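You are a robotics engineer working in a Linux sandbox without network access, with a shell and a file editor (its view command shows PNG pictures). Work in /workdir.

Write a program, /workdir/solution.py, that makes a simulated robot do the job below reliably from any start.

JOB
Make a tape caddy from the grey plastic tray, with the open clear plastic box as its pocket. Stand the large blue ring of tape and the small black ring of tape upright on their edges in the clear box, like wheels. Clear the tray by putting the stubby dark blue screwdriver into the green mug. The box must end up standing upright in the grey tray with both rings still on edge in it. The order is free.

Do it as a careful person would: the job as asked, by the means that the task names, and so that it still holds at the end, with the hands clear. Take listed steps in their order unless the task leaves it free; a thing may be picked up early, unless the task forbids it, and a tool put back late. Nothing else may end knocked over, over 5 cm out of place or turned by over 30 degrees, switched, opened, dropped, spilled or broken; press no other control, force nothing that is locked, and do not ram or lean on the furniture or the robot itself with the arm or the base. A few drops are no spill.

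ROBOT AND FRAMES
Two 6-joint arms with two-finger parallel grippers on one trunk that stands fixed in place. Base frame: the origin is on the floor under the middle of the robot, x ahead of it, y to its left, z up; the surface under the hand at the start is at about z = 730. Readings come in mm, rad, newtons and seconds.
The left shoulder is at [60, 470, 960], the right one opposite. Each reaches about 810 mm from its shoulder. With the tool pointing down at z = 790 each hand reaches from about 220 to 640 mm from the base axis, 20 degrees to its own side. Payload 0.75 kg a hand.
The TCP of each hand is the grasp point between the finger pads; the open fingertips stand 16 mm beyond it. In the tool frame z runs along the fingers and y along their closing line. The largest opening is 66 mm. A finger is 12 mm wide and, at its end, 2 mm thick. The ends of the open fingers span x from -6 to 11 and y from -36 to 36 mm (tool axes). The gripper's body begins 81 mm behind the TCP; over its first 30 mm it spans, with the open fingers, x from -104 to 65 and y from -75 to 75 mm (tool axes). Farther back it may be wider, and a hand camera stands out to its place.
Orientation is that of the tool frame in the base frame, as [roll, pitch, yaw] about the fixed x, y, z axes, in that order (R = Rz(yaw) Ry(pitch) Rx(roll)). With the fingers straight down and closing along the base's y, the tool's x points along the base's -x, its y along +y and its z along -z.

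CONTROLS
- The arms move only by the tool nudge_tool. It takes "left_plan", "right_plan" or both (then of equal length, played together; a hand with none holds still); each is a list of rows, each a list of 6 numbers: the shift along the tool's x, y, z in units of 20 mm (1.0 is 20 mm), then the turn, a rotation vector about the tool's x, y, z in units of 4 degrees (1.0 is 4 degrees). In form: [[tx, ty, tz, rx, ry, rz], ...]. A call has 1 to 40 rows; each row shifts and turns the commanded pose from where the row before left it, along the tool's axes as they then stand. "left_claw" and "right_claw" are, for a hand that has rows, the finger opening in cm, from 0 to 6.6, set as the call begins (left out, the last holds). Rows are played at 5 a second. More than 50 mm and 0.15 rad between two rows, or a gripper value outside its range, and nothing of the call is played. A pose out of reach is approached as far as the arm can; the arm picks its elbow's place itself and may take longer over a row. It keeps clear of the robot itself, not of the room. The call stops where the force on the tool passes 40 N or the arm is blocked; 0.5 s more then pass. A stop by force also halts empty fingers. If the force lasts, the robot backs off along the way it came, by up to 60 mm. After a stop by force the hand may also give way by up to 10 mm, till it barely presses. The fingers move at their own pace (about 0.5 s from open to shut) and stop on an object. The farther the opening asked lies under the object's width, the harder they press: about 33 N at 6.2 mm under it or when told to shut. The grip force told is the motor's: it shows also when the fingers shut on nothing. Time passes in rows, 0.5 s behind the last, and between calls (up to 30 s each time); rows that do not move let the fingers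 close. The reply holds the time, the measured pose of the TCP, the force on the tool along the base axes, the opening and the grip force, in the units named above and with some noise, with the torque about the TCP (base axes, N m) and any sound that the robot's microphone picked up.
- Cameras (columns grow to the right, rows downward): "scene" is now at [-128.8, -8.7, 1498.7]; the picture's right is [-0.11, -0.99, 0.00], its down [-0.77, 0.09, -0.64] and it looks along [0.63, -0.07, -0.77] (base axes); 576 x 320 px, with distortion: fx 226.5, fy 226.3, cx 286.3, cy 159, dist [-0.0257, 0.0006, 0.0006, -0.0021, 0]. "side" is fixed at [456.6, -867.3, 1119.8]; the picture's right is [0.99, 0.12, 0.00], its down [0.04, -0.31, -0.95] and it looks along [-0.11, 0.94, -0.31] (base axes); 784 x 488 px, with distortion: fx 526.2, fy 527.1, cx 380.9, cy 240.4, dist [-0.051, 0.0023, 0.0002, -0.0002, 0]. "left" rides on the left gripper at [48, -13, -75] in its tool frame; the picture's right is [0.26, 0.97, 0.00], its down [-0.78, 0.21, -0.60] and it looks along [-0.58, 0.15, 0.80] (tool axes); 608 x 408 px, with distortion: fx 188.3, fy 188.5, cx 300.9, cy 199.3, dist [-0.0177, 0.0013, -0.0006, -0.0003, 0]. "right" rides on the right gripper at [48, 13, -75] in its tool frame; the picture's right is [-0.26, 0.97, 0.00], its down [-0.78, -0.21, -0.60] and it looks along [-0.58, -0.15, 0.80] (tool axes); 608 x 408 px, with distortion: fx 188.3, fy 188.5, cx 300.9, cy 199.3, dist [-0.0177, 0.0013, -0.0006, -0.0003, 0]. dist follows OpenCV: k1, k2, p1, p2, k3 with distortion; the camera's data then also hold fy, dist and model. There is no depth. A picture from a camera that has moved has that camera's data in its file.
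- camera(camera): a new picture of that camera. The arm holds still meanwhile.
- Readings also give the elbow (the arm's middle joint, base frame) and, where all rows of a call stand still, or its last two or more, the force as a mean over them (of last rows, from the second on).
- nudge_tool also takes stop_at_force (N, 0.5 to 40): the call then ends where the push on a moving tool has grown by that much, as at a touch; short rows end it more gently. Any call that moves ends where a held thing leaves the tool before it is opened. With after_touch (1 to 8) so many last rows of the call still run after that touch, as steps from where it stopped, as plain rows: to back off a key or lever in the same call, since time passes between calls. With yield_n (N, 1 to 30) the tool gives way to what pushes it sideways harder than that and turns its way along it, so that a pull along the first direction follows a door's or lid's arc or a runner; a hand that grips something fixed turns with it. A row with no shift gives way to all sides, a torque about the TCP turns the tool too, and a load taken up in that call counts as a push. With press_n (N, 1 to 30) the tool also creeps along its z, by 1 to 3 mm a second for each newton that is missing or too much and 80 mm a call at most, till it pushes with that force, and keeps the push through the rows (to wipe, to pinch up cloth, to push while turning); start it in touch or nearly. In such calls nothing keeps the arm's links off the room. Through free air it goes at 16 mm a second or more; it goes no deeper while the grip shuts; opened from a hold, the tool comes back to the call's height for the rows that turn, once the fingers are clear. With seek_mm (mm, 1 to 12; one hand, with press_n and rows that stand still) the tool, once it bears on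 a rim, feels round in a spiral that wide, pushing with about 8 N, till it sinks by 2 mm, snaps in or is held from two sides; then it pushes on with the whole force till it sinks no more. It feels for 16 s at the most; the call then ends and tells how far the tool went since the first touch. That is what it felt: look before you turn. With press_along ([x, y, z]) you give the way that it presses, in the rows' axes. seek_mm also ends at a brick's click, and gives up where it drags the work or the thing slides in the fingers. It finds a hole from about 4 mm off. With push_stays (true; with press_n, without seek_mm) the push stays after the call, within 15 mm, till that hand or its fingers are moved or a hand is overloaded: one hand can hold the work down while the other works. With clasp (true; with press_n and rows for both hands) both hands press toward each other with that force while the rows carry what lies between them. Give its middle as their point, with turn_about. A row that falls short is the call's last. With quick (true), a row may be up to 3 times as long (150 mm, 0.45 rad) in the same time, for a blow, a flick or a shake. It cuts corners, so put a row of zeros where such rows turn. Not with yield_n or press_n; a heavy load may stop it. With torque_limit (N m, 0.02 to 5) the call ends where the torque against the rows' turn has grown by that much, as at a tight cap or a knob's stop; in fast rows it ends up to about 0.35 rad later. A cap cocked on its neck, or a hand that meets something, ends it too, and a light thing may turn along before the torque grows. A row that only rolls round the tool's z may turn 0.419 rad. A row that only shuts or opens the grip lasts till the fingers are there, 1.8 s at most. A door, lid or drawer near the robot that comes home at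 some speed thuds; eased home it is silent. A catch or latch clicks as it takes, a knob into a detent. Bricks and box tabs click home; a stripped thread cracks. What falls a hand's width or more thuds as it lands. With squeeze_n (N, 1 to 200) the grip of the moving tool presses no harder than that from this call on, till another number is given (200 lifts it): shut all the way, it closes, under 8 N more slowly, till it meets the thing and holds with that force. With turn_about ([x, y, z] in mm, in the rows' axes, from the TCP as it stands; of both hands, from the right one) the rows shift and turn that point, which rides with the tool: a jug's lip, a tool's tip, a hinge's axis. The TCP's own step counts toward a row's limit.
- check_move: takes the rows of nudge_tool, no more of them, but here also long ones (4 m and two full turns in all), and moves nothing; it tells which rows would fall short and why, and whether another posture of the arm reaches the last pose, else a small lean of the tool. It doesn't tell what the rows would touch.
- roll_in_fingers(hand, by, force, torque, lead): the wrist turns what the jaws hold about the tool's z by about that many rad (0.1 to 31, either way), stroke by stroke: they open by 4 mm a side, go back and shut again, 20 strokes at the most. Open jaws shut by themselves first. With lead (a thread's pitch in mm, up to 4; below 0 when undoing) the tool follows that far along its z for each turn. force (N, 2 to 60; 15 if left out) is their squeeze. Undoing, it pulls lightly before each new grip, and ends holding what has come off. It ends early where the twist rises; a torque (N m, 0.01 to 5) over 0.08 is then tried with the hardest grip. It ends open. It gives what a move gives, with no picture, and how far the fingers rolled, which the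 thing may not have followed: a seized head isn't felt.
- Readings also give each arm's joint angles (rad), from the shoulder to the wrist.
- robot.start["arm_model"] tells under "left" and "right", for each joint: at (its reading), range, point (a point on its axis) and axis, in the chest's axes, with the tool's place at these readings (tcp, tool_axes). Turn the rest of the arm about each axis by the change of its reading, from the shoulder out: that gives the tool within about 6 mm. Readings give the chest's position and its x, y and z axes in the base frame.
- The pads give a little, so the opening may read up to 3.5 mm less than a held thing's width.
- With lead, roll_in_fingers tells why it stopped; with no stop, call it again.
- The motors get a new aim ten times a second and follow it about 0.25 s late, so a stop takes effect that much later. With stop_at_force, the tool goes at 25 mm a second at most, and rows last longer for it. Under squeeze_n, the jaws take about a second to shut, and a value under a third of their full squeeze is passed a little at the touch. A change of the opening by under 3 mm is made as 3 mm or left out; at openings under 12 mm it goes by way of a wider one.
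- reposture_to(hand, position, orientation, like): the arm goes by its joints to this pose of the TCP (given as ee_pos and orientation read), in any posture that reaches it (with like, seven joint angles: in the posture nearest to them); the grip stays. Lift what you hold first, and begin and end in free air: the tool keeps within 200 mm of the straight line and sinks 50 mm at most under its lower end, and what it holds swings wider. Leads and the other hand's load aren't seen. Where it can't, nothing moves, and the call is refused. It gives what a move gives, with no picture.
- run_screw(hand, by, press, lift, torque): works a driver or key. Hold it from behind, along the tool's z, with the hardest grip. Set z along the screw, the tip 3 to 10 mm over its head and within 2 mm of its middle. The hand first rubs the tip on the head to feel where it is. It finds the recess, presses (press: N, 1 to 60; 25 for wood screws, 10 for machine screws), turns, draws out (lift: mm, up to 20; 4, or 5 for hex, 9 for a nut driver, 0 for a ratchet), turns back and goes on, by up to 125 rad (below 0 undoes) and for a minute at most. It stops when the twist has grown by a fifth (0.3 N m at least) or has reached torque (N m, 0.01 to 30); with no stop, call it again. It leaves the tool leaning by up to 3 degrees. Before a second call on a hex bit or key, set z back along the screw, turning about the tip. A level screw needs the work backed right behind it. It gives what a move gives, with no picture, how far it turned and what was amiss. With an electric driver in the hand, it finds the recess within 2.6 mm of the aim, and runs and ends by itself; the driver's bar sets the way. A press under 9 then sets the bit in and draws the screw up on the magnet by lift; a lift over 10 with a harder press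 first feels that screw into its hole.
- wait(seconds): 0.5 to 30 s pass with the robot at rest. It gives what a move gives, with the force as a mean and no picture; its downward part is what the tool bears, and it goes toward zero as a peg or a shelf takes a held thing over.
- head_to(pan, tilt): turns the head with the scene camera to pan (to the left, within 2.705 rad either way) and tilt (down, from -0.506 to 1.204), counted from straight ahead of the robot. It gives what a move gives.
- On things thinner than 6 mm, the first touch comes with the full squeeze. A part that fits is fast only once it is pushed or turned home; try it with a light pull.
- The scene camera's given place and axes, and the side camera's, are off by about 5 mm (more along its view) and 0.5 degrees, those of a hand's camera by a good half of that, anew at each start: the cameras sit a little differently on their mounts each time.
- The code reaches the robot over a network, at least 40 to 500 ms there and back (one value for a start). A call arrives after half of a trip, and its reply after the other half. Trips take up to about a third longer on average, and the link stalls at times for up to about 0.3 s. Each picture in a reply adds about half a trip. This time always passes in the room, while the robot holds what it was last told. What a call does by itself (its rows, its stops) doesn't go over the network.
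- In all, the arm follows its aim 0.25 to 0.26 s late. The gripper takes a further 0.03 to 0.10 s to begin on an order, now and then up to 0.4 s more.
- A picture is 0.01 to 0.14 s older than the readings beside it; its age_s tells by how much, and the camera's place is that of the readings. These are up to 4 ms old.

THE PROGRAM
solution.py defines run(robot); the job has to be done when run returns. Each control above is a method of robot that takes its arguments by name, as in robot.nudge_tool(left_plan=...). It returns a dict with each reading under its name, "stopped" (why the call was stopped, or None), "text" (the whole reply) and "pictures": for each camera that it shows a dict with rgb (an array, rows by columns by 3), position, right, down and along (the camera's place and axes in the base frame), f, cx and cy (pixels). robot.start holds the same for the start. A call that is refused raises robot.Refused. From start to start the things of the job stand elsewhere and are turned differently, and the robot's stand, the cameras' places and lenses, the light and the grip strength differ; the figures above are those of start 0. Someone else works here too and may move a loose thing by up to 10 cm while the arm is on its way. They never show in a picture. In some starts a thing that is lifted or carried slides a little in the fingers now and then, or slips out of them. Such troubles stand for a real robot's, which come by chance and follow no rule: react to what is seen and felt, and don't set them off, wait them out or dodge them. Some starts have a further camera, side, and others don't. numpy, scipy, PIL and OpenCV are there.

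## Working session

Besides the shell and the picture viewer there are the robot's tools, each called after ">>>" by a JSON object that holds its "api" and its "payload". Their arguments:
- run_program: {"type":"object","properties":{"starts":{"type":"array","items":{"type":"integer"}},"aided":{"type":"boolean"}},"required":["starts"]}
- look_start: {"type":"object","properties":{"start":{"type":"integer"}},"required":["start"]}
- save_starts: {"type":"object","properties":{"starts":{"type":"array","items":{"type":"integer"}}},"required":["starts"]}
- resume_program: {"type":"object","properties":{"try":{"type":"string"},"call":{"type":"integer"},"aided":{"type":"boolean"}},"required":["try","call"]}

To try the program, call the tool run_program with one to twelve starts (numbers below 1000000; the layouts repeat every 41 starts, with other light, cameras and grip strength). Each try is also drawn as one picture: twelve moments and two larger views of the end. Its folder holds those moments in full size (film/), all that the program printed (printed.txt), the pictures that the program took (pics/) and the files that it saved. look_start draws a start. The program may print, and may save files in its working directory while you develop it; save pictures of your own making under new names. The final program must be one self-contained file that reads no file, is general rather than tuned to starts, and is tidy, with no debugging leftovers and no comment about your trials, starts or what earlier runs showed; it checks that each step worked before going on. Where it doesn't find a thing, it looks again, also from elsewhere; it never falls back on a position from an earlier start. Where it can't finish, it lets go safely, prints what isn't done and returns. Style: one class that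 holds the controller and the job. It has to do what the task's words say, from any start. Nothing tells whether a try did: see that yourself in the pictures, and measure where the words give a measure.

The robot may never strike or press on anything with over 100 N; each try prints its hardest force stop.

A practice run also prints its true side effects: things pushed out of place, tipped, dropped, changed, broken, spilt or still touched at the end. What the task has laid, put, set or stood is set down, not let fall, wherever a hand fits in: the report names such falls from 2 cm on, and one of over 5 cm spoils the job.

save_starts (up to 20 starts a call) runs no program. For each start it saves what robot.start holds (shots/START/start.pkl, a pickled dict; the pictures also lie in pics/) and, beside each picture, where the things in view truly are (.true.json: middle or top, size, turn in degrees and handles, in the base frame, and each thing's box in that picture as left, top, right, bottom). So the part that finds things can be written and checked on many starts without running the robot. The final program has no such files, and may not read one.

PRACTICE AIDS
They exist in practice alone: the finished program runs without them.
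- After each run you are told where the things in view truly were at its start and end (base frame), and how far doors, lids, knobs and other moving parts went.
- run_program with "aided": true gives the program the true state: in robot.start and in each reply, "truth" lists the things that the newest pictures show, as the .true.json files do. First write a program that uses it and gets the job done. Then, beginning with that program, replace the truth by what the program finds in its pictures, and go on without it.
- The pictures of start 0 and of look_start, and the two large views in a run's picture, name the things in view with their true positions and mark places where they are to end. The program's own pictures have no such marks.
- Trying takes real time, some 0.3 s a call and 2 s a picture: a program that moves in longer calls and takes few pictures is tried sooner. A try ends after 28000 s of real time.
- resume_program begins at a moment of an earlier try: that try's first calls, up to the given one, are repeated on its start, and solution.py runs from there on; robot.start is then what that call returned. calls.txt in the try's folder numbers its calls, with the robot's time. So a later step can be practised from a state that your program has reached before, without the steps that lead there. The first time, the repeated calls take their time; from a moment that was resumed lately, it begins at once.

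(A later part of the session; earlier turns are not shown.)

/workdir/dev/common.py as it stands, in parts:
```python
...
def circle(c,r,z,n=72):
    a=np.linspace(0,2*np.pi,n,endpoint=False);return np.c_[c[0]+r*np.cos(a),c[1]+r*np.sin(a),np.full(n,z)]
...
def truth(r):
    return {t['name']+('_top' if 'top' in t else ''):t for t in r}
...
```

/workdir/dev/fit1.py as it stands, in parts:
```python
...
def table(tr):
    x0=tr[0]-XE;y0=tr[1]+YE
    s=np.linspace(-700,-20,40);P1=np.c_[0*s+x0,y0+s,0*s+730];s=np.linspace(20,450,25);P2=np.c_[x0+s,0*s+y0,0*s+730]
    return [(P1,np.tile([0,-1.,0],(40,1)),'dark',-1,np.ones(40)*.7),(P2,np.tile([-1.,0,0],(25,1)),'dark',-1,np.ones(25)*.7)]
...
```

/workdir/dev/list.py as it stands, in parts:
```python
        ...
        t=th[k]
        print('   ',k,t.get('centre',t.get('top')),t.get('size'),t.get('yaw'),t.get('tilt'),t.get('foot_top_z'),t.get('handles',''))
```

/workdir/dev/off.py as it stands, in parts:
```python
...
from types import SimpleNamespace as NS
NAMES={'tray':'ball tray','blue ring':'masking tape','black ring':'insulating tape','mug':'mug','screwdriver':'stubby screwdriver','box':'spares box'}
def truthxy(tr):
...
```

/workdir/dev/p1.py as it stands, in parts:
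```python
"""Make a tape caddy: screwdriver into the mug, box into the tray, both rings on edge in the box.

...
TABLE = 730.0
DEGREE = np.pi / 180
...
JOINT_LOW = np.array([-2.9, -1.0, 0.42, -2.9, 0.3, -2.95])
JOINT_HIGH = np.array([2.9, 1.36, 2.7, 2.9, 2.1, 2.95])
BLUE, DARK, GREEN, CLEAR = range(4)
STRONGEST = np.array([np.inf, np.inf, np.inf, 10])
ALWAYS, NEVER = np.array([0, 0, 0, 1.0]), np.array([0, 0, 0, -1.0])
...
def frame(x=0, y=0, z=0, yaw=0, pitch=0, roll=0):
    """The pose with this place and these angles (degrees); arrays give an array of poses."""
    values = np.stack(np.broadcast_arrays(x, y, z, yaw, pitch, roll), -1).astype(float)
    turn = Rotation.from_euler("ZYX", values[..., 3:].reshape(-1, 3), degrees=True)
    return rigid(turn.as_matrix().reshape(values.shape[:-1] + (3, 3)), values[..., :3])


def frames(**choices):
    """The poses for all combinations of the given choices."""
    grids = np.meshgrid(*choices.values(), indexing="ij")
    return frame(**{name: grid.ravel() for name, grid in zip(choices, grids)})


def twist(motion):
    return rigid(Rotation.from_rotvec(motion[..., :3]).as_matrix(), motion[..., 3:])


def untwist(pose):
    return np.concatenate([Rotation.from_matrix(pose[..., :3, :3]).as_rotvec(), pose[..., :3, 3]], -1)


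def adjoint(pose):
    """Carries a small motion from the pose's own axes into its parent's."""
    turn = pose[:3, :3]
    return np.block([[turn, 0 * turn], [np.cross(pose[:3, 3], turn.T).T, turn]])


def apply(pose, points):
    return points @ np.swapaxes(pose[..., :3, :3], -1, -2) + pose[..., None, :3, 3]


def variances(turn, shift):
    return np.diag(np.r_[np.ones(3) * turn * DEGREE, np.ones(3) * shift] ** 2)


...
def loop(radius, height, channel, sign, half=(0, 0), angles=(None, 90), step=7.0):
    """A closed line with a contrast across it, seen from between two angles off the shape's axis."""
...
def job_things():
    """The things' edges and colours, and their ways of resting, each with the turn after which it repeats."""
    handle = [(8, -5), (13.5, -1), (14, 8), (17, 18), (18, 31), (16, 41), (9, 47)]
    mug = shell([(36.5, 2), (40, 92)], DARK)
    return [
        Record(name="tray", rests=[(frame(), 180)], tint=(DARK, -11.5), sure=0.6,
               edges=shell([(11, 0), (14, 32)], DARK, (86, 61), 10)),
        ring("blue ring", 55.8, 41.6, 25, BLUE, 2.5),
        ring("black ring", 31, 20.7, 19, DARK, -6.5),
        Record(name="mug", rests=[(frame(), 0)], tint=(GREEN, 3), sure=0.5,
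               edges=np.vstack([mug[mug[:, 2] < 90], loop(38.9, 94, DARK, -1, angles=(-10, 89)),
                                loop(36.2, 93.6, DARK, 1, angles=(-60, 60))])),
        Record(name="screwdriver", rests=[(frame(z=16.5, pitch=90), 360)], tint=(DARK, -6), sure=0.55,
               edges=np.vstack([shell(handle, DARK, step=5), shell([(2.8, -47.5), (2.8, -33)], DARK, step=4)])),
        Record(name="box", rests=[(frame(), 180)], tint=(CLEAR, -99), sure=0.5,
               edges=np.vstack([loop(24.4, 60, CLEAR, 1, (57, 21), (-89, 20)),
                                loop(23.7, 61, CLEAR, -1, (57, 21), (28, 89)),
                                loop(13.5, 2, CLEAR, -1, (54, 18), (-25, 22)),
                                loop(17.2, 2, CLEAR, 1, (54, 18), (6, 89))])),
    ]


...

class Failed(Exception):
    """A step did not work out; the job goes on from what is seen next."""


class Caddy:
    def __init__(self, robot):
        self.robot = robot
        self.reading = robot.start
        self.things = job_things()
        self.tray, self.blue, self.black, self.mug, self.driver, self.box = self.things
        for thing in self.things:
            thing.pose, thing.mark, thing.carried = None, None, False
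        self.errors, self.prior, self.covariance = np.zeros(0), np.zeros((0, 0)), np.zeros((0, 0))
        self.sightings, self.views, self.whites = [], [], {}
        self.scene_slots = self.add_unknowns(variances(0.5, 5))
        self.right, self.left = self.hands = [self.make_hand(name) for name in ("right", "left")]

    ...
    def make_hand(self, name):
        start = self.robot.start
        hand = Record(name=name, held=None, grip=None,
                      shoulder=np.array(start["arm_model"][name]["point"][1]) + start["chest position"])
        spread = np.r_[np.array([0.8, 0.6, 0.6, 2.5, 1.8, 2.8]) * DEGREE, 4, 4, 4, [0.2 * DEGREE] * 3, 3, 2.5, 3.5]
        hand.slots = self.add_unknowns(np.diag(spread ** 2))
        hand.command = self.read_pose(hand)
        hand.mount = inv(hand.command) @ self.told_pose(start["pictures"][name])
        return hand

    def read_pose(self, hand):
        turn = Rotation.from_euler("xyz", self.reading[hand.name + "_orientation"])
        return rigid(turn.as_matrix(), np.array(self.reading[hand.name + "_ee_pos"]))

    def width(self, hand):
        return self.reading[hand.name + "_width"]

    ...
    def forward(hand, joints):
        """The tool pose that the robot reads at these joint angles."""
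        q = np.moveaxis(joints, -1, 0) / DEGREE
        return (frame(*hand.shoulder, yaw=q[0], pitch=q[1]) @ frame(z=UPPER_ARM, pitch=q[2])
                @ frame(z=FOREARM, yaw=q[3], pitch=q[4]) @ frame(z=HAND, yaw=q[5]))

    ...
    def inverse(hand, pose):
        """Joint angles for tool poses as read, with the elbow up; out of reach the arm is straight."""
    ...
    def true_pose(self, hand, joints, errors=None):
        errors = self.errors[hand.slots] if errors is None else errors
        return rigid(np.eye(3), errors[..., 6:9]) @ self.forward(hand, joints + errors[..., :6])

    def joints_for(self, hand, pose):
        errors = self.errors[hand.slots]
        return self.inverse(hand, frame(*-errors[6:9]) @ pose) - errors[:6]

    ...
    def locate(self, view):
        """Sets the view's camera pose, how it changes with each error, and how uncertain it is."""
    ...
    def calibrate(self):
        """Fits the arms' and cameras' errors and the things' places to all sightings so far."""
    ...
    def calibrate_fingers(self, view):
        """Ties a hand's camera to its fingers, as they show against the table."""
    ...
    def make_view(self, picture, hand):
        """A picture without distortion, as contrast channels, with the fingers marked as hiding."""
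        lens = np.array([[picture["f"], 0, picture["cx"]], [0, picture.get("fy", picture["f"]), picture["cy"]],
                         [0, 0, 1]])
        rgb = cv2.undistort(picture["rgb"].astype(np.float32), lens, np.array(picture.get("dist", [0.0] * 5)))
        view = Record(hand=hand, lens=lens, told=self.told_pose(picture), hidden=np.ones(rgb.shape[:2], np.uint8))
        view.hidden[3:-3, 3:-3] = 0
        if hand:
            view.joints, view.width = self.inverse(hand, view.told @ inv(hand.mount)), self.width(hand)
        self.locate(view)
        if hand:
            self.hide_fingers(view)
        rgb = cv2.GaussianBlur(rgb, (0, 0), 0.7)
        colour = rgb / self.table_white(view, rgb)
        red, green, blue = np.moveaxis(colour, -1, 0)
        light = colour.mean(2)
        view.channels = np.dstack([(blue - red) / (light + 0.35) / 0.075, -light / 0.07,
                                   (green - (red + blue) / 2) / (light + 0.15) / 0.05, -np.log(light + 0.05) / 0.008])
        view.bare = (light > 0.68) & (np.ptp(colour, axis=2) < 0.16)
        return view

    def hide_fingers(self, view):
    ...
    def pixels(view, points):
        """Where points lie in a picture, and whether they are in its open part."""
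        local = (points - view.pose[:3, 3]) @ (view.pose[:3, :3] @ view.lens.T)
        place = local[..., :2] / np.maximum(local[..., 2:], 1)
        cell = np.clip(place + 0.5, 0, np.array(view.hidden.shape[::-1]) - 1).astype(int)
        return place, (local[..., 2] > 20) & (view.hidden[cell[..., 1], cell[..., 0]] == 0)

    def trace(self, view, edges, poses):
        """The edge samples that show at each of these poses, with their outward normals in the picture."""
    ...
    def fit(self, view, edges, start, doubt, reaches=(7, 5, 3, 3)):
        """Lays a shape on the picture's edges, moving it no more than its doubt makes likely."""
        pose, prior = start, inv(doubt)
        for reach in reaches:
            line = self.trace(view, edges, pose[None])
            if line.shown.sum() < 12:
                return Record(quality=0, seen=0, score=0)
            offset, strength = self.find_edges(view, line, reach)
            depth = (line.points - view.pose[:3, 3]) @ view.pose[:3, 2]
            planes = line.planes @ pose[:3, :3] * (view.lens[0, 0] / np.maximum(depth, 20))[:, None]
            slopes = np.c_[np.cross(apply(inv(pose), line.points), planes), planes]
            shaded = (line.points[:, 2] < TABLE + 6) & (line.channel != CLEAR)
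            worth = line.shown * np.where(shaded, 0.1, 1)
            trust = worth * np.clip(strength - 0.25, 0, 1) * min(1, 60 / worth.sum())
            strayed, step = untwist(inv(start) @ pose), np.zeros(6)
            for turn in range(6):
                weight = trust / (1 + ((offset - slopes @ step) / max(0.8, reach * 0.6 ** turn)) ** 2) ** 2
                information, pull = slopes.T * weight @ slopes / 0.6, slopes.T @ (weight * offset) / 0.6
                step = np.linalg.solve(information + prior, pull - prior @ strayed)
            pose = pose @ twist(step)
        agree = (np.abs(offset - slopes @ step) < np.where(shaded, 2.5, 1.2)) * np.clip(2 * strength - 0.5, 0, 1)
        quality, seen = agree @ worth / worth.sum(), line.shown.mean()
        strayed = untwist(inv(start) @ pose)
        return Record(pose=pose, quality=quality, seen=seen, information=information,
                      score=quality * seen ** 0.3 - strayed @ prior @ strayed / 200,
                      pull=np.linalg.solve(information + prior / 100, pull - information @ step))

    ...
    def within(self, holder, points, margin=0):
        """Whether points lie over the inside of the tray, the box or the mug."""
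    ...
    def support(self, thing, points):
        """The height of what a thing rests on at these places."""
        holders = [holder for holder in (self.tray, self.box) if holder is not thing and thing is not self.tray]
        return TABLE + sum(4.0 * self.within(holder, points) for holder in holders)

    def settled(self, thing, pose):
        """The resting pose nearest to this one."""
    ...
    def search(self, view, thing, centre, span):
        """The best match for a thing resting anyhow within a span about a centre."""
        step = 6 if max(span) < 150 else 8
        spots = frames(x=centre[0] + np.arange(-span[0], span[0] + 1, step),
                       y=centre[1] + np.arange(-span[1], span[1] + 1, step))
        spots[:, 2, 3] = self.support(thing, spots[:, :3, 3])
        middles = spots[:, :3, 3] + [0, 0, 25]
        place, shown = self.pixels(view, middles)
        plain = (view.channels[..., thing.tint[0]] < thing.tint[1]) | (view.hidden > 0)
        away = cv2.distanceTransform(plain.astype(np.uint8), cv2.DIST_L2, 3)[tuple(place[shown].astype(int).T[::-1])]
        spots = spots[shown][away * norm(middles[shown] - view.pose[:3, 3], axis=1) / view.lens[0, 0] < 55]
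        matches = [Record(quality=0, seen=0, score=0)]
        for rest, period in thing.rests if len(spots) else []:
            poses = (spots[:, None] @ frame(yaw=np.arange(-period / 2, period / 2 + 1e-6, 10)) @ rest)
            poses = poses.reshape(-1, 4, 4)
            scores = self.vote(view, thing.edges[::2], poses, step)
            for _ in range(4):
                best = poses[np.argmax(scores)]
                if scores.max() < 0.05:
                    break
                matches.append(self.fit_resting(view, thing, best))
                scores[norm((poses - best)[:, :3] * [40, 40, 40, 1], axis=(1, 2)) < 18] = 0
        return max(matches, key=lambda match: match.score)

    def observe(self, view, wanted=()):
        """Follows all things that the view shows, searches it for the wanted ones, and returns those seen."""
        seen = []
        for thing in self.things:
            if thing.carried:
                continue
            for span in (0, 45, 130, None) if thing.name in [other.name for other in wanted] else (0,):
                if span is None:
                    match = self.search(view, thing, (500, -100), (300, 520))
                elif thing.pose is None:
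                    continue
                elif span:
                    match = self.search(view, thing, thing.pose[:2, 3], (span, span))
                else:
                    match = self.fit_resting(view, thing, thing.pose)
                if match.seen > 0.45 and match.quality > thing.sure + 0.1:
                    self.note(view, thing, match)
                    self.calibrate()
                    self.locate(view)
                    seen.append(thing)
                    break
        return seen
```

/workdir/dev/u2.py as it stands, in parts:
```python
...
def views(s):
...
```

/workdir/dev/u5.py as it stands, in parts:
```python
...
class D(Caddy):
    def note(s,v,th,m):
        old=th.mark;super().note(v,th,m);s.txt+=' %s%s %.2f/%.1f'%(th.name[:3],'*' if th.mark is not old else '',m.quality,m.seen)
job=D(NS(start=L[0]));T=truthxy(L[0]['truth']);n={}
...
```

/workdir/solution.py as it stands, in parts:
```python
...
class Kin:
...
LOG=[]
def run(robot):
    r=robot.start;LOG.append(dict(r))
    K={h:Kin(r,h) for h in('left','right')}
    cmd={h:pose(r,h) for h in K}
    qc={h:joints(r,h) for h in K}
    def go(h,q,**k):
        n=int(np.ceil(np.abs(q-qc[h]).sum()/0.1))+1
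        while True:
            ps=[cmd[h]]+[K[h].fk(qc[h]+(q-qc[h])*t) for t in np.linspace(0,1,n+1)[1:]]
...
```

```bash
cd /workdir/dev; df -h . | tail -1; python3 - <<'E'
s=open('p1.py').read()
a=s.index('    def observe(')
s=s[:a]
s=s.replace("STRONGEST =","PAD = np.array([3.0, 0, 8])\nCELL, MAP_CORNER, MAP_SHAPE = 5, np.array([0, -900]), (200, 360)\nMARGINS = (0, 5, 10, 15, 20, 30)\nSTRONGEST =")
s=s.replace('''class Failed(''','''def finger_points(width):
    sections = np.array([[-80, -26, 24, 7, 30], [-57, -26, 24, 6.6, 30], [-35, -19, 20, 4.5, 23], [16, -4, 10, 0, 2.5]])
    rows = [[np.interp(z, sections[:, 0], column) for column in sections.T] for z in range(-80, 17, 12)]
    return np.array([[x, side * (width / 2 + y), z] for z, *spans in rows
                     for x in spans[:2] for y in spans[2:] for side in (-1, 1)])


def hand_points(side):
    """Points on the gripper's body: rail, camera, camera bracket and wrist."""
    blocks = [frames(x=[-28, 4, 36], y=np.linspace(-75, 75, 9), z=[-81, -111]),
              frames(x=[36, 50, 64], y=side * 13 + np.array([-14, 0, 14]), z=[-64, -90]),
              frames(x=[-106, -86, -66], y=[-24, 0, 24], z=[-95, -130]),
              frames(yaw=np.arange(0, 360, 45), z=np.arange(-240, -120, 28)) @ frame(x=36)]
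    return np.vstack([block[:, :3, 3] for block in blocks])


class Failed(''')
s=s.replace('''        self.errors, self.prior,''','''            thing.body = np.unique(thing.edges[:, :3].round(), axis=0)
        self.mug.body = np.vstack([self.mug.body, loop(68, 75, DARK, 1)[:, :3]])
        self.clutter, self.stowed = np.zeros(MAP_SHAPE, np.float32), False
        self.errors, self.prior,''',1)
s=s.replace('''hand = Record(name=name, held=None, grip=None,
''','''hand = Record(name=name, held=None, grip=None, bias=np.zeros((2, 6)), aligned=False,
                      body=hand_points(1 if name == "right" else -1),
''')
s=s.replace('''        if hand:
            self.hide_fingers(view)
''','''        if hand:
            self.hide_fingers(view)
        view.covered = view.hidden
''')
s+='''    def hide_others(self, view, thing):
        """Marks the parts of a picture where other things may cover this one."""
        mask = np.zeros_like(view.hidden)
        for other in (self.blue, self.black, self.mug, self.driver):
            if other is thing or other.pose is None or thing.pose is None or thing.carried:
                continue
            points = apply(other.pose, other.edges[:, :3])
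            nearer = norm(points.mean(0) - view.pose[:3, 3]) < norm(thing.pose[:3, 3] - view.pose[:3, 3])
            points = points[(points - view.pose[:3, 3]) @ view.pose[:3, 2] > 20]
            if len(points) and (nearer or thing is self.box or thing is self.tray):
                cv2.fillConvexPoly(mask, cv2.convexHull(self.pixels(view, points)[0].astype(np.int32)), 1)
        view.hidden = view.covered | cv2.dilate(mask, np.ones((5, 5), np.uint8))

    def observe(self, view, wanted=()):
        """Follows all things that the view shows, searches it for the wanted ones, and returns those seen."""
        seen = []
        for thing in self.things:
            if thing.carried:
                continue
            self.hide_others(view, thing)
            match = NO_MATCH if thing.pose is None else self.fit_resting(view, thing, thing.pose)
            found = match.seen > 0.35 and match.quality > thing.sure + 0.1
            missed = (match.seen > 0.7 and match.quality < thing.sure - 0.15
                      and norm(thing.pose[:3, 3] - view.pose[:3, 3]) < 400)
            spans = [] if thing.pose is None else [(thing.pose[:2, 3], (span, span)) for span in (45, 130)]
            for centre, span in spans + [WORKSPACE] if thing.name in wanted else spans * bool(missed):
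                if not found:
                    match = self.search(view, thing, centre, span)
                    found = match.seen > 0.65 and match.quality > thing.sure + 0.1
            if found:
                self.note(view, thing, match)
                self.calibrate()
                self.locate(view)
                seen.append(thing.name)
        view.hidden = view.covered
        return seen

    def look(self, hand=None, *wanted):
        """Takes a picture, learns all it can from it, and tells whether the wanted things were seen."""
        view = self.take(hand)
        if hand and hand.held:
            self.check_grip(view)
        elif hand and not hand.aligned:
            hand.aligned = self.calibrate_fingers(view)
        seen = self.observe(view, [thing.name for thing in wanted])
        self.views.append(Record(**{**vars(view), "channels": None}))
        return all(thing.name in seen for thing in wanted)

    def check_grip(self, view):
        """Measures how the held thing sits in the fingers."""
        hand, thing = view.hand, view.hand.held
        tool = self.true_pose(hand, view.joints)
        lever = adjoint(hand.grip @ frame(*PAD))
        doubt = lever @ variances(np.array([4, 8, 4]), np.array([5, 1.5, 5])) @ lever.T
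        best = NO_MATCH
        for slides in (frames(x=[0]), frames(x=[-7, 0, 7], z=[0, 8], pitch=[-40, -25, -12, 0, 12, 25, 40])):
            if best.quality < thing.sure + 0.1:
                starts = tool @ frame(*PAD) @ slides @ inv(hand.grip @ frame(*PAD))
                best = max([best] + [self.fit(view, thing.edges, start, doubt, (16, 10, 6, 4, 3)) for start in starts],
                           key=lambda match: match.score)
        if best.quality > thing.sure - 0.1:
            hand.grip = inv(best.pose) @ tool
        thing.pose = tool @ inv(hand.grip)

    def viewpoint(self, hand, point, distances=(150, 190)):
        """A clear pose that shows a point, as unlike the hand's earlier views as may be."""
        poses = (frame(*point) @ frames(yaw=np.arange(0, 360, 20), pitch=[150, 165, 180, 195, 210])[:, None]
                 @ frame(z=-np.array(distances))).reshape(-1, 4, 4)
        joints = self.joints_for(hand, poses)
        cost = self.strain(hand, frame(z=-45) @ poses, 66) + self.strain(hand, poses, 66)
        cost += 0.15 * np.abs(joints - self.joints(hand)).max(1)
        for view in self.views[-8:]:
            if view.hand is hand:
                cost += np.exp(-norm((joints - view.joints) * [2, 1, 1, 2, 2, 0.7], axis=1))
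        return poses[np.argmin(cost)] if np.isfinite(cost.min()) else None

    def visit(self, hand, point, *wanted):
        pose = self.viewpoint(hand, point)
        if pose is None:
            return False
        self.travel(hand, pose, opening=66)
        return self.look(hand, *wanted)

    def seek(self, thing):
        """Looks for a thing: where it was, from the head, then all over the table."""
        last = thing.pose
        for attempt in range(2):
            if thing.pose is not None:
                hand = self.hand_for(thing.pose[:3, 3])
                if any(self.visit(hand, thing.pose[:3, 3], thing) for _ in range(2)):
                    return
            if attempt == 0:
                thing.pose = thing.mark = None
                self.park(*self.hands)
                self.look(None, thing)
        spots = frames(x=[350, 560], y=[-450, -250, -50, 150, 300], z=TABLE)[:, :3, 3]
        for spot in sorted(spots, key=lambda spot: spot[1] if last is None else norm(spot - last[:3, 3])):
            if self.visit(self.hand_for(spot), spot, thing):
                return
        thing.pose = thing.mark = None
        raise Failed(f"the {thing.name} is not to be seen")

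    def hand_for(self, point):
        return self.left if point[1] > 40 else self.right

    def survey(self):
        """Finds the things, maps the table and learns both arms' errors from a round of views."""
        self.park(*self.hands)
        self.reading = self.robot.head_to(pan=-0.1, tilt=0.9)
        self.look(None, *self.things)
        self.map_table()
        rounds = [(self.right, [self.box, self.tray, self.black, self.blue, self.tray, self.box, self.blue]),
                  (self.left, [self.mug, self.blue, self.mug, self.blue])]
        for hand, things in rounds[::-1]:
            for thing in things:
                if thing.pose is None:
                    self.seek(thing)
                self.visit(hand, thing.pose[:3, 3], thing)
                self.map_table()

    # ---------------------------------------------------------------- free space

    @staticmethod
    def cells(points):
        index = np.clip((points[..., :2] - MAP_CORNER) / CELL + 0.5, 0, np.array(MAP_SHAPE) - 1).astype(int)
        return index[..., 0], index[..., 1]

    @staticmethod
    def widen(heights, margin):
        size = 2 * round(margin / CELL) + 1
        return cv2.dilate(heights, cv2.getStructuringElement(cv2.MORPH_ELLIPSE, (size, size)))

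    def map_table(self):
        """Finds how high other objects may stand at each place: up to where bare table shows behind."""
        self.clutter[:] = 300
        for thing in self.things:
            if thing.pose is not None:
                mask = np.zeros(MAP_SHAPE, np.uint8)
                corners = np.stack(self.cells(apply(thing.pose, thing.edges[:, :3]))[::-1], 1)
                self.clutter[self.widen(cv2.fillConvexPoly(mask, cv2.convexHull(corners), 1), 12) > 0] = 0
        for view in self.views:
            self.locate(view)
            bare = cv2.erode(view.bare.astype(np.uint8), np.ones((2 + bool(view.hand),) * 2, np.uint8)) > 0
            for height in (0, 10, 20, 30, 45, 60, 80, 100, 125, 150, 180, 220):
                index = np.argwhere(self.clutter > height * 1.15)
                points = np.c_[index * CELL + MAP_CORNER, np.full(len(index), TABLE + height)]
                place, free = self.pixels(view, points)
                free[free] = bare[tuple((place[free] + 0.5).astype(int).T[::-1])]
                self.clutter[tuple(index[free].T)] = height * 1.15

    def heights(self, limit=300, without=None):
        """The map of all that stands on the table, with unknown objects cut off at a limit."""
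        heights = np.minimum(self.clutter, limit) + np.float32(TABLE)
        heights[:165 // CELL + 1] = 835
        for thing in self.things:
            if thing.pose is not None and thing is not without and not thing.carried:
                points = apply(thing.pose, thing.body)
                np.maximum.at(heights, self.cells(points), points[:, 2])
        return cv2.morphologyEx(heights, cv2.MORPH_CLOSE, np.ones((2, 2), np.uint8))

    def clearance(self, heights, points):
        """The least distance of each set of points from the map, up to the widest margin."""
        cells = self.cells(points)
        least = np.minimum((points[..., 2] - heights[cells]).min(-1), MARGINS[-1])
        for inner, outer in zip(MARGINS, MARGINS[1:]):
            least = np.minimum(least, np.maximum((points[..., 2] - self.widen(heights, outer)[cells]).min(-1), inner))
        return least

    def strain(self, hand, poses, opening, without=None):
        """How awkward tool poses are for reach and room; infinite where they are impossible."""
        joints = self.joints_for(hand, poses)
        room = np.minimum(joints - JOINT_LOW, JOINT_HIGH - joints)
        cost = np.sum(np.maximum(0, 1 - room / 0.3) ** 2, -1) + 0.05 * joints[..., 3] ** 2
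        cost[room.min(-1) < 0] = np.inf
        able = np.isfinite(cost)
        body, fingers = apply(poses[able], hand.body), apply(poses[able], finger_points(opening)) + [0, 0, 6]
        for limit, worst in ((30, np.inf), (300, 3)):
            heights = self.heights(limit, without)
            for points, least, good in ((body, 4, 25), (fingers, 0, 10)):
                gap = self.clearance(heights, points)
                cost[able] += np.where(gap < least, worst, 1.5 * np.maximum(0, 1 - gap / good) ** 2)
        return cost

    def open_spots(self, thing, radius):
        """Places on the table with room around them, and how cramped each is."""
        room = cv2.distanceTransform((self.heights(without=thing) < TABLE + 3).astype(np.uint8), cv2.DIST_L2, 5) * CELL
        spots = frames(x=np.arange(260, 660, 20), y=np.arange(-560, 320, 20), z=TABLE)
        spare = room[self.cells(spots[:, :3, 3])] - radius
        keep = (spare > 0) & ~self.within(self.tray, spots[:, :3, 3])
        return spots[keep], 2 * np.maximum(0, 1 - spare[keep] / 45) ** 2

    # ---------------------------------------------------------------- moving

    @staticmethod
    def lag(hand, joints, way):
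        """How far each joint trails its command through weight and friction, moving this way."""
        pitch = joints[1] + joints[2]
        elbow = 3.41 * np.sin(pitch) + 0.63 * (np.sin(pitch) * np.cos(joints[4])
                                               + np.cos(pitch) * np.sin(joints[4]) * np.cos(joints[3]))
        load = np.array([0, elbow + 5.9 * np.sin(joints[1]), elbow, 0, 0, 0])
        friction = np.array([0.13, 0, 0, 0.15, 0.25, 0.25]) + np.abs(load) * [0, 0.16, 0.13, 0, 0, 0]
        return (way * friction - load * [0, 0.1, 0.03, 0, 0, 0]) * DEGREE + np.where(way > 0, *hand.bias)

    def play(self, hand, poses, opening=None):
        """Commands the tool through these poses."""
        steps = untwist(inv(np.array([hand.command, *poses[:-1]])) @ np.array(poses))
        rows = np.c_[steps[:, 3:] / 20, steps[:, :3] / (4 * DEGREE)].tolist()
        for first in range(0, len(rows), 40):
            order = {hand.name + "_plan": rows[first:first + 40]}
            if opening is not None:
                order[hand.name + "_claw"] = float(np.clip(opening / 10, 0, 6.6))
            self.reading = self.robot.nudge_tool(**order)
            hand.command = poses[:first + 40][-1]
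            if self.reading["stopped"]:
                hand.command = self.read_pose(hand)
                raise Failed(f"the {hand.name} arm stopped: {self.reading['stopped']}")

    def follow(self, hand, path, opening=None, learn=True):
        """Takes the joints along a path, commanding ahead of their lag so that they keep to it."""
        previous = self.joints(hand)
        lead, way = self.inverse(hand, hand.command) - previous, np.zeros(6)
        commands = [previous + lead]
        for joints in path:
            change = np.clip((joints - previous) / (0.06 * DEGREE), -1, 1)
            way += (np.sign(change) - way) * np.abs(change)
            lead += (self.lag(hand, joints, np.sign(change)) - lead) * np.abs(change)
            step = untwist(inv(self.forward(hand, commands[-1])) @ self.forward(hand, joints + lead))
            pieces = int(max(norm(step[:3]) / 0.14, norm(step[3:]) / 47)) + 1
            commands += list(np.linspace(commands[-1], joints + lead, pieces + 1)[1:])
            previous = joints
        self.play(hand, self.forward(hand, np.array(commands[1:] + commands[-1:])), opening)
        if learn:
            miss = np.clip(path[-1] - self.joints(hand), -0.6 * DEGREE, 0.6 * DEGREE)
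            hand.bias = np.clip(hand.bias + 0.7 * miss * [way > 0.8, way < -0.8], -1.2 * DEGREE, 1.2 * DEGREE)

    @staticmethod
    def eased(motion, speed):
        """Fractions of a motion, one for each row, that start and end gently."""
        count = int(1.5 * max(norm(motion[3:]) / speed, norm(motion[:3]) / (speed * 0.004))) + 1
        return (1 - np.cos(np.pi * np.arange(1, count + 1) / count))[:, None] / 2

    def line(self, hand, start, goal, speed):
        motion = untwist(inv(start) @ goal)
        return self.joints_for(hand, start @ twist(self.eased(motion, speed) * motion))

    def glide(self, hand, *goals, speed=12, opening=None, within=None, learn=True):
        """Moves the tool in straight lines, then corrects it until it is within so many mm."""
        for attempt in range(4):
            ends = [self.tool(hand), *(goals[-1:] if attempt else goals)]
            path = np.vstack([self.line(hand, a, b, speed) for a, b in zip(ends, ends[1:])])
            if np.abs(np.diff(np.vstack([self.joints(hand), path]), axis=0)).max() > 0.6:
                raise Failed(f"the {hand.name} arm cannot go straight there")
            self.follow(hand, path, opening, learn)
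            miss = untwist(inv(goals[-1]) @ self.tool(hand))
            if within is None or norm(miss * [40, 40, 40, 0.7, 1, 0.7]) < within:
                break
        return norm(miss[3:])

    def travel(self, hand, goal, opening=None):
        """Goes to a pose by the lowest way that keeps the hand and its load clear of everything."""
        if not hand.held and hand is self.busy_with(hand):
            pass
        points = np.vstack([hand.body, finger_points(max(self.width(hand), opening or 0))]
                           + ([apply(inv(hand.grip), hand.held.body[::3])] if hand.held else []))
        heights, start = self.heights(190), self.tool(hand)
        lifts = np.array([(a, b) for a in (0, 25, 55, 90, 140, 200) for b in (0, 25, 55, 90, 140, 200)])
        ends = np.stack([frame(z=lifts[:, 0]) @ start, frame(z=lifts[:, 1]) @ goal], 1)
        joints = self.joints_for(hand, ends)
        sweeps = self.true_pose(hand, np.linspace(joints[:, 0], joints[:, 1], 30, axis=1))
        gaps = self.clearance(heights, apply(sweeps, points)).min(1)
        awkward = np.maximum(0, np.maximum(JOINT_LOW - joints, joints - JOINT_HIGH)).max(2)
        jump = np.abs(joints - [self.joints(hand), self.joints_for(hand, goal)]).max(2) > 1
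        best = np.argmin(lifts.sum(1) + 25 * np.maximum(0, 18 - gaps) + 8000 * (awkward + jump).sum(1))
        speed = 24 if hand.held else 36
        (first, last), (a, b) = ends[best], joints[best]
        steps = untwist(inv(sweeps[best, :-1]) @ sweeps[best, 1:])
        length = np.r_[0, 0, norm(steps[:, :3], axis=1).sum(), 0, 0, norm(steps[:, 3:], axis=1).sum()]
        path = [self.line(hand, start, first, speed)] * int(lifts[best, 0] > 0)
        path += [a + self.eased(length, speed) * (b - a)]
        path += [self.line(hand, last, goal, speed)] * int(lifts[best, 1] > 0)
        self.follow(hand, np.vstack(path), opening)

    def park(self, *hands):
        for hand in hands:
            home = frame(280, hand.shoulder[1] - 30, 1080, pitch=180)
            if norm(self.tool(hand)[:3, 3] - home[:3, 3]) > 80:
                self.travel(hand, home, opening=66)

    def set_fingers(self, hand, opening):
        self.play(hand, [hand.command] * 4, opening)

    # ---------------------------------------------------------------- picking and placing

    def attitude(self, thing):
        """The way of resting that a thing is in, and the turn after which that repeats."""
        return min(thing.rests, key=lambda rest: abs(abs(rest[0][2, 2]) - abs(thing.pose[2, 2])))

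    def variants(self, thing):
        """All poses of a resting thing that differ only by its symmetry."""
        rest, period = self.attitude(thing)
        ahead = thing.pose[:3, 0 if abs(rest[2, 2]) > 0.5 else 2]
        headings = np.arange(0, 360, period or 10) + (period > 0) * np.arctan2(ahead[1], ahead[0]) / DEGREE
        return frame(*thing.pose[:2, 3], self.support(thing, thing.pose[:3, 3]), headings) @ rest

    def pick_cost(self, hand, thing, recipe, poses):
        tools = poses[:, None] @ recipe.grips
        stops = [tools, tools @ frame(z=-80), frame(z=30) @ tools] + ([tools @ recipe.entry] if recipe.slides else [])
        return sum(self.strain(hand, stop, recipe.opening, thing) * share
                   for stop, share in zip(stops, (1, 0.3, 0.1, 0.5))) + recipe.grip_cost

    def place_cost(self, hand, thing, recipe, grips):
        tools = recipe.places[:, None] @ grips
        return (self.strain(hand, tools, recipe.release, recipe.holder or thing) + recipe.place_cost[:, None]
                + 0.3 * self.strain(hand, frame(z=recipe.lift) @ tools, recipe.release, thing))

    def choose(self, thing, recipe):
        """The hand, grip and ends of a transfer that leave the most room."""
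        poses, plans = self.variants(thing), []
        for hand in recipe.hands:
            picks = self.pick_cost(hand, thing, recipe, poses)
            picks += 0.1 * np.abs(self.joints_for(hand, poses[:, None] @ recipe.grips) - self.joints(hand)).max(-1)
            total = picks.min(0) + self.place_cost(hand, thing, recipe, recipe.grips).min(0)
            k = np.argmin(total)
            plans.append(Record(hand=hand, grip=recipe.grips[k], cost=total[k] + 0.5 * len(plans),
                                tool=poses[np.argmin(picks[:, k])] @ recipe.grips[k]))
        plan = min(plans, key=lambda plan: plan.cost)
        if not np.isfinite(plan.cost):
            raise Failed(f"there is no way to move the {thing.name}")
        return plan

    def pick(self, thing, recipe):
        """Comes up to a thing, looking at it again from afar and from close by, and grips it."""
        plan = self.choose(thing, recipe)
        hand, tool = plan.hand, plan.tool
        self.park(*[other for other in self.hands if other is not hand])
        self.travel(hand, tool @ frame(z=-95), opening=66)
        for gap in (40, 0):
            before, thing.mark = thing.pose, None
            if not self.look(hand, thing) and gap:
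                self.seek(thing)
                raise Failed(f"the {thing.name} was not where it had been")
            tools = self.variants(thing) @ plan.grip
            shifts = norm(untwist(inv(tool) @ tools) * [100, 100, 100, 1, 1, 1], axis=1)
            if shifts.min() > 25 or abs(abs(before[2, 2]) - abs(thing.pose[2, 2])) > 0.5:
                self.glide(hand, frame(z=gap or 50) @ self.tool(hand), speed=25)
                raise Failed(f"the {thing.name} has moved")
            tool = tools[np.argmin(shifts)]
            if gap:
                self.glide(hand, tool @ recipe.entry @ frame(z=-gap), within=2, speed=18)
        self.glide(hand, tool @ recipe.entry @ frame(z=-22), opening=recipe.opening, within=1.5)
        miss = self.glide(hand, *([tool @ recipe.entry] if recipe.slides else []), tool, speed=8, learn=False)
        if miss > 7:
            self.glide(hand, self.tool(hand) @ frame(z=-60))
            raise Failed(f"something is in the way of the {thing.name}")
        self.set_fingers(hand, 0)
        if not recipe.widths[0] <= self.width(hand) <= recipe.widths[1]:
            self.set_fingers(hand, recipe.opening)
            self.glide(hand, self.tool(hand) @ frame(z=-70))
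            raise Failed(f"the grip missed the {thing.name}")
        hand.held, thing.carried, thing.mark = thing, True, None
        hand.grip = plan.grip @ frame(*(untwist(inv(tool) @ self.tool(hand))[3:] * [1, 0, 1]))
        self.glide(hand, frame(z=recipe.rise) @ self.tool(hand))
        self.look(hand)
        return hand

    def place(self, hand, make_recipe):
        """Carries the held thing over its place, aims again from there, sets it down and lets go."""
        thing, tool = hand.held, None
        for attempt in range(5):
            recipe = make_recipe()
            tools = recipe.places @ hand.grip
            cost = self.place_cost(hand, thing, recipe, hand.grip[None])[:, 0]
            if tool is not None:
                cost += norm(untwist(inv(tool) @ tools) * [100, 100, 100, 1, 1, 1], axis=1) / 30
            if not np.isfinite(cost.min()):
                raise Failed(f"there is no way to set the {thing.name} down")
            tool, earlier = tools[np.argmin(cost)], tool
            if earlier is not None and norm(untwist(inv(tool) @ earlier) * [100, 100, 100, 1, 1, 1]) < 15:
                break
            self.travel(hand, frame(z=recipe.lift) @ tool)
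            self.look(hand)
        for height in recipe.stops:
            if self.glide(hand, frame(z=height) @ tool, within=1.2, speed=10) > 6:
                self.glide(hand, frame(z=recipe.lift) @ tool)
                raise Failed(f"something is in the way of the {thing.name}")
        self.glide(hand, frame(z=-2) @ tool, speed=4, learn=False)
        self.release(hand, recipe.release)
        self.glide(hand, recipe.retreat(self.tool(hand)), speed=10)

    def release(self, hand, opening):
        thing = hand.held
        thing.pose = self.settled(thing, self.tool(hand) @ inv(hand.grip))
        hand.held, thing.carried = None, False
        self.set_fingers(hand, opening)

    def transfer(self, thing, make_recipe):
        hand = self.pick(thing, make_recipe())
        self.place(hand, make_recipe)
        return hand

    # ---------------------------------------------------------------- the job

    def recipe(self, rest, grips, **details):
        """How to move a thing: grips are given by the pads' pose over the spot that it rests on."""
        defaults = dict(hands=[self.right], grip_cost=0, opening=66, release=66, slides=False, entry=frame(),
                        rise=30, lift=30, stops=(7,), holder=None, retreat=lambda tool: frame(z=50) @ tool)
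        recipe = Record(grips=inv(rest) @ grips @ frame(*-PAD), **{**defaults, **details})
        if "places" in details and "place_cost" not in details:
            recipe.place_cost = np.zeros(len(recipe.places))
        return recipe

    def table_places(self, thing, radius, rest, hand, sequel):
        """Poses on the open table, rated by room, by the way there, and by the grip that is to follow."""
        spots, cramped = self.open_spots(thing, radius)
        cramped += norm(spots[:, :2, 3] - thing.pose[:2, 3], axis=1) / 600
        reach = [norm(spots[:, :2, 3] - each.shoulder[:2], axis=1) for each in (self.right, hand)]
        keep = np.argsort(cramped + np.maximum(0, np.max(reach, 0) - 600) / 40)[:50]
        places = (spots[keep, None] @ frame(yaw=np.arange(0, 360, 15)) @ rest).reshape(-1, 4, 4)
        cost = np.repeat(cramped[keep], 24) + 0.6 * self.pick_cost(hand, thing, sequel, places).min(1)
        return dict(places=places[np.isfinite(cost)], place_cost=cost[np.isfinite(cost)])

    def driver_to_table(self):
        rest = self.driver.rests[0][0]
        tilts = np.array([-38, -28, -15, 0, 15, 28, 36, 42])
        return self.recipe(rest, frames(x=[26], z=[15], yaw=[0, 180], pitch=180 - tilts), opening=58, release=58,
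                           widths=(24, 40), rise=45, retreat=lambda tool: tool @ frame(z=-80),
                           **self.table_places(self.driver, 55, rest, self.left, self.driver_to_mug()))

    def driver_to_mug(self):
        leans = frames(yaw=np.arange(0, 360, 15), pitch=180 - np.array([10, 18, 26]))
        return self.recipe(self.driver.rests[0][0], frames(x=[-22], z=[16], yaw=[180], pitch=[205, 210, 215]),
                           hands=[self.left], opening=40, release=20, widths=(1, 10), holder=self.mug,
                           places=frame(*self.mug.pose[:2, 3], TABLE + 31) @ leans @ frame(z=-28),
                           lift=110, stops=(60, 10), retreat=lambda tool: frame(z=70) @ tool)

    def box_to_tray(self):
        tilts = np.array([-34, -26, -18, -8, 8, 18, 26, 34])
        walls = frames(x=[-25, 0, 25], y=[-37.5], z=[47])[:, None] @ frames(yaw=[0, 180], pitch=180 - tilts)
        spots = self.variants(self.tray)[:, None] @ frames(x=[-6, 0, 6], z=[4], yaw=[-5, 0, 5])
        places = spots.reshape(-1, 4, 4)
        askew = np.tile([0.2, 0, 0.2], 6) + norm(places[:, :2, 3] - self.right.shoulder[:2], axis=1) / 100
        return self.recipe(frame(), walls.reshape(-1, 4, 4), opening=36, release=24, widths=(-1, 12), places=places,
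                           grip_cost=np.repeat([0.3, 0, 0.3], 16), place_cost=askew - askew.min(), lift=50,
                           stops=(40, 8), retreat=lambda tool: frame(z=20) @ tool @ frame(z=-70))

    def ring_on_edge(self, ring):
        flat, upright = (rest for rest, _ in ring.rests)
        places = self.table_places(ring, ring.radius + 8, upright, self.right, self.ring_to_box(ring))
        if ring is self.black:
            return self.recipe(flat, frames(z=[13], yaw=[180], pitch=[210, 214]), widths=(56, 64), slides=True,
                               entry=frame(pitch=-212) @ frame(x=28) @ frame(pitch=212), hands=self.hands, **places)
        return self.recipe(flat, frames(y=[-47, 47], z=[14], yaw=[180], pitch=[206, 212]), opening=42, release=40,
                           widths=(13, 23), hands=self.hands, retreat=lambda tool: tool @ frame(z=-60), **places)

    def ring_to_box(self, ring):
        upright = ring.rests[1][0]
        sides = [-15.5, 15.5]
        if ring is self.blue:
            beside = (inv(self.box.pose) @ self.black.pose)[1, 3]
            sides = [(beside - np.sign(beside) * (self.black.width / 2 + 29)) / 2]
        places = self.variants(self.box)[0] @ frames(y=sides, z=[4], yaw=[-90, 90]) @ upright
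        if ring is self.blue and self.variants(self.box)[0][:3, 0] @ self.box.pose[:3, 0] < 0:
            raise Failed("flip")
        tilts = np.array([-32, -24, -12, 0, 12, 24, 32])
        grips = frames(z=[2 * ring.radius - 8], yaw=[-90, 90], pitch=180 - tilts)
        return self.recipe(upright, grips, grip_cost=np.tile(np.abs(tilts + 24) / 60, 2), places=places,
                           release=ring.width + (9 if ring is self.black else 20), holder=self.box,
                           widths=(ring.width - 5, ring.width + 3), lift=80, stops=(68, 35, 6))

    def is_upright(self, ring):
        return abs(ring.pose[2, 2]) < 0.5

    def box_in_tray(self):
        return self.within(self.tray, apply(self.box.pose, self.box.body)[self.box.body[:, 2] < 10], 3).all()

    def pocketed(self, ring):
        return self.is_upright(ring) and self.within(self.box, ring.pose[:3, 3])

    def inspect(self, hand, thing):
        """Makes sure where a thing has come to rest."""
        if not self.look(hand, thing):
            self.seek(thing)

    def step(self):
        """Does the next thing that the job needs, and tells whether there was any."""
        for thing in self.things:
            if thing.pose is None and not (thing is self.driver and self.stowed):
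                self.seek(thing)
        if not self.stowed:
            if np.isfinite(self.pick_cost(self.left, self.driver, self.driver_to_mug(), self.variants(self.driver)).min()):
                self.transfer(self.driver, self.driver_to_mug)
                self.stowed, self.driver.pose = True, None
                self.visit(self.left, self.mug.pose[:3, 3] + [0, 0, 90])
            else:
                self.inspect(self.transfer(self.driver, self.driver_to_table), self.driver)
            return True
        if not self.box_in_tray():
            self.inspect(self.transfer(self.box, self.box_to_tray), self.box)
            return True
        for ring in (self.black, self.blue):
            if not self.pocketed(ring):
                way = self.ring_to_box if self.is_upright(ring) else self.ring_on_edge
                hand = self.transfer(ring, lambda: way(ring))
                self.glide(hand, self.tool(hand) @ frame(z=-40), speed=25, opening=66)
                self.inspect(hand, ring)
                return True
        return False

    def run(self):
        self.survey()
        for _ in range(10):
            try:
                if not self.step():
                    break
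            except Failed as failure:
                print(failure)
                if any(hand.held for hand in self.hands):
                    return
        self.park(*self.hands)


def run(robot):
    Caddy(robot).run()
'''
s=s.replace('''        if not hand.held and hand is self.busy_with(hand):
            pass
''','')
s=s.replace("STRONGEST =","WORKSPACE = (500, -100), (300, 520)\nNO_MATCH = Record(quality=0, seen=0, score=0)\nSTRONGEST =",1)
s=s.replace("return Record(quality=0, seen=0, score=0)","return NO_MATCH").replace("[Record(quality=0, seen=0, score=0)]","[NO_MATCH]")
s=s.replace('''        if ring is self.blue and self.variants(self.box)[0][:3, 0] @ self.box.pose[:3, 0] < 0:
            raise Failed("flip")
''','')
s=s.replace('''        self.travel(hand, pose, opening=66)
        return self.look(hand, *wanted)''','''        self.park(*[other for other in self.hands if other is not hand])
        self.travel(hand, pose, opening=66)
        return self.look(hand, *wanted)''')
open('core.py','w').write(s)
E
cat > debug.py <<'E'


import pickle, time, traceback, os
np.set_printoptions(linewidth=200, suppress=True, precision=1)
NAMES={'tray':'ball tray','blue ring':'masking tape','black ring':'insulating tape','mug':'mug','screwdriver':'stubby screwdriver','box':'spares box'}
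class Tap:
    def __init__(s, robot): s.robot=robot; s.start=robot.start; s.Refused=robot.Refused; s.log=[('start',{},robot.start)]; s.truth={}; s.keep(robot.start)
    def keep(s,r):
        for t in r.get('truth') or []:
            for k,n in NAMES.items():
                if t['name']==n and ('top' in t)==(k=='tray'): s.truth[k]=t
    def __getattr__(s, name):
        def call(**k):
            r=getattr(s.robot,name)(**k); s.keep(r); s.last=r
            s.log.append((name,k,{**r,'pictures':{c:{**p,'rgb':cv2.imencode('.png',p['rgb'])[1]} for c,p in r['pictures'].items()}})); return r
        return call
class Debug(Caddy):
    def __init__(s, robot):
        s.out=open('log.txt','w'); s.items=[]; s.txt=''; s.t0=time.process_time(); super().__init__(robot)
    def say(s,*a): print('%3d'%(len(s.robot.log)-1),*a,file=s.out,flush=True)
    def desc(s,T): return '%s az%.0f tilt%.0f xz%.1f'%(T[:3,3],np.degrees(np.arctan2(T[1,2],T[0,2])),np.degrees(np.arccos(np.clip(-T[2,2],-1,1))),T[2,0])
    def note(s,v,th,m):
        old=th.mark; super().note(v,th,m); s.txt+=' %s%s %.2f/%.1f'%(th.name[:3],'*' if th.mark is not old else '',m.quality,m.seen); s.items.append((th.edges,m.pose,(255,0,255)))
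    def search(s,v,th,c,span):
        m=super().search(v,th,c,span); s.txt+=' [%s?%d %.2f/%.1f]'%(th.name[:3],span[0],m.quality,m.seen); return m
    def fit_resting(s,v,th,p):
        m=super().fit_resting(v,th,p)
        if p is th.pose and m.seen>.3 and m.quality<=th.sure+.1: s.txt+=' (%s %.2f/%.1f)'%(th.name[:3],m.quality,m.seen); s.items.append((th.edges,m.pose,(255,128,0)))
        return m
    def fit(s,*a):
        m=super().fit(*a); s.fits.append(m); return m
    def take(s,hand=None):
        s.fits=[]; s.view=super().take(hand); return s.view
    def check_grip(s,v):
        old=v.hand.grip
        try: super().check_grip(v)
        finally:
            m=max(s.fits,key=lambda m:m.score); d=untwist(inv(old@frame(*PAD))@v.hand.grip@frame(*PAD))
            s.txt+=' HELD %.2f/%.1f n%d rot%s sh%s w%.1f'%(m.quality,m.seen,len(s.fits),-d[:3]/DEGREE,-d[3:],v.width)
            if m.quality: s.items.append((v.hand.held.edges,m.pose,(0,255,0)))
    def look(s,hand=None,*w):
        s.txt=''; s.items=[]; s.view=None
        try: return super().look(hand,*w)
        finally:
            v=s.view; s.say('look',hand.name[0] if hand else 's',[t.name[:3] for t in w],s.txt)
            for th in list(w)[:1]+([hand.held] if hand and hand.held else []):
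                t=s.robot.truth.get(th.name)
                if th.pose is not None and t: s.say('     est',th.pose[:3,3],'z-axis',np.degrees(np.arctan2(th.pose[1,2],th.pose[0,2])).round(1),np.degrees(np.arccos(np.clip(th.pose[2,2],-1,1))).round(1),'x-yaw',np.degrees(np.arctan2(th.pose[1,0],th.pose[0,0])).round(1),'| true',t.get('centre',t.get('top')),t.get('yaw'),t.get('tilt'),t.get('foot_top_z'))
            if v is not None:
                p=list(s.robot.last['pictures'].values())[0]; im=cv2.undistort(p['rgb'],v.lens,np.array(p['dist']))
                for e,pose,col in s.items:
                    l=s.trace(v,e,pose[None])
                    for u in l.place[l.shown]: cv2.circle(im,tuple(np.round(u*16).astype(int)),12,col,-1,cv2.LINE_AA,4)
                n=len(s.robot.log)-1; cv2.putText(im,str(n),(5,400),0,.7,(255,255,0),2); cv2.imwrite('o%03d.jpg'%n,im[...,::-1])
    def glide(s,hand,*g,**k):
        n=len(s.robot.log); r=super().glide(hand,*g,**k); T=s.tool(hand); d=untwist(inv(g[-1])@T)
        s.say('  glide',hand.name[0],s.desc(g[-1]),'err',T[:3,3]-g[-1][:3,3],d[:3]/DEGREE,'n%d'%(len(s.robot.log)-n),'F',np.array(s.reading[hand.name+'_force']),'w',s.width(hand)); return r
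    def travel(s,hand,g,**k):
        n=len(s.robot.log); super().travel(hand,g,**k); T=s.tool(hand)
        s.say('  travel',hand.name[0],s.desc(g),'err',T[:3,3]-g[:3,3],'q',s.joints(hand),'rows',sum(len(c[1].get(hand.name+'_plan',[])) for c in s.robot.log[n:]),'w',s.width(hand))
    def set_fingers(s,hand,o,*a,**k):
        super().set_fingers(hand,o,*a,**k); s.say('  fingers',o,s.width(hand),s.tool(hand)[:3,3])
    def choose(s,th,r):
        p=super().choose(th,r); s.say('PLAN',th.name,p.hand.name,'cost %.2f'%p.cost,s.desc(p.tool),'cpu %.0f'%(time.process_time()-s.t0)); return p
    def step(s):
        try: return super().step()
        except Failed as f: s.say('FAILED',f); raise
    def survey(s):
        super().survey(); cv2.imwrite('map.png',cv2.applyColorMap(np.clip((s.heights()-TABLE)*2,0,255).astype(np.uint8)[::-1,::-1].repeat(3,0).repeat(3,1),cv2.COLORMAP_TURBO))
def run(robot):
    tap=Tap(robot); job=Debug(tap)
    try: job.run()
    except Exception: job.say(traceback.format_exc()); print(traceback.format_exc()[-400:])
    for h in job.hands: e=job.errors[h.slots]; job.say(h.name,np.degrees(e[:6]),e[6:9],e[12:],'bias',(h.bias/DEGREE).round(2).tolist())
    job.say('cpu %.0f'%(time.process_time()-job.t0),'clock',job.reading.get('clock'))
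    pickle.dump(tap.log,open('log.pkl','wb'))
E
cat > build.sh <<'E'
#!/bin/sh
cd /workdir/dev; python3 - <<'P'
s=open('core.py').read();s=s[:s.index('def run(robot):')]
open('../solution.py','w').write(s+open('debug.py').read())
P
python3 -m py_compile ../solution.py
E
chmod +x build.sh; ./build.sh; wc -l core.py
```

```text
/dev/vda        252G  1.8G   80G   3% /
1049 core.py
```

>>> {"api": "run_program", "payload": {"starts": [0], "aided": true}}

```text
start 0: the program ran to its end; ended at 283 s after 76 calls; force stops 0; side effects: none; picture: runs/006_start0/film.png
truly, at the start (base frame, mm): masking tape middle [373.0, -71.0, 742.0], turned -7.0 degrees; spares box top [298.0, -250.0, 734.0], turned 57.0 degrees; insulating tape middle [502.0, -343.0, 739.0], turned -41.0 degrees; stubby screwdriver middle [610.0, -200.0, 750.0], turned 180.0 degrees; mug middle [494.0, 270.0, 777.0], turned -113.0 degrees; spares box middle [298.0, -250.0, 760.0], turned 57.0 degrees; ball tray top [610.0, -200.0, 734.0], turned -90.0 degrees; sponge middle [545.0, 80.0, 746.0]; ball tube cap middle [660.0, 20.0, 868.0], turned 180.0 degrees; ball tube middle [660.0, 20.0, 797.0], turned 180.0 degrees
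truly, at the end (base frame, mm): masking tape middle [373.0, -71.0, 742.0], turned -7.0 degrees; spares box top [298.0, -250.0, 734.0], turned 57.0 degrees; insulating tape middle [502.0, -343.0, 739.0], turned -41.0 degrees; stubby screwdriver middle [610.0, -200.0, 750.0], turned 180.0 degrees; mug middle [494.0, 270.0, 777.0], turned -113.0 degrees; spares box middle [298.0, -250.0, 760.0], turned 57.0 degrees; ball tray top [610.0, -200.0, 734.0], turned -90.0 degrees; lid middle [350.0, -500.0, 748.0], turned 180.0 degrees
truly, parts that move: space bar slides from 0 (shut) to 1 (open) mm: -0 at the start, -0 to -0 on the way, -0 at the end
the screwdriver was not where it had been
the screwdriver was not where it had been
the screwdriver was not where it had been
the screwdriver was not where it had been
the screwdriver was not where it had been
the screwdriver was not where it had been
the screwdriver was not where it had been
the screwdriver was not where it had been
the screwdriver was not where it had been
the screwdriver was not where it had been
```

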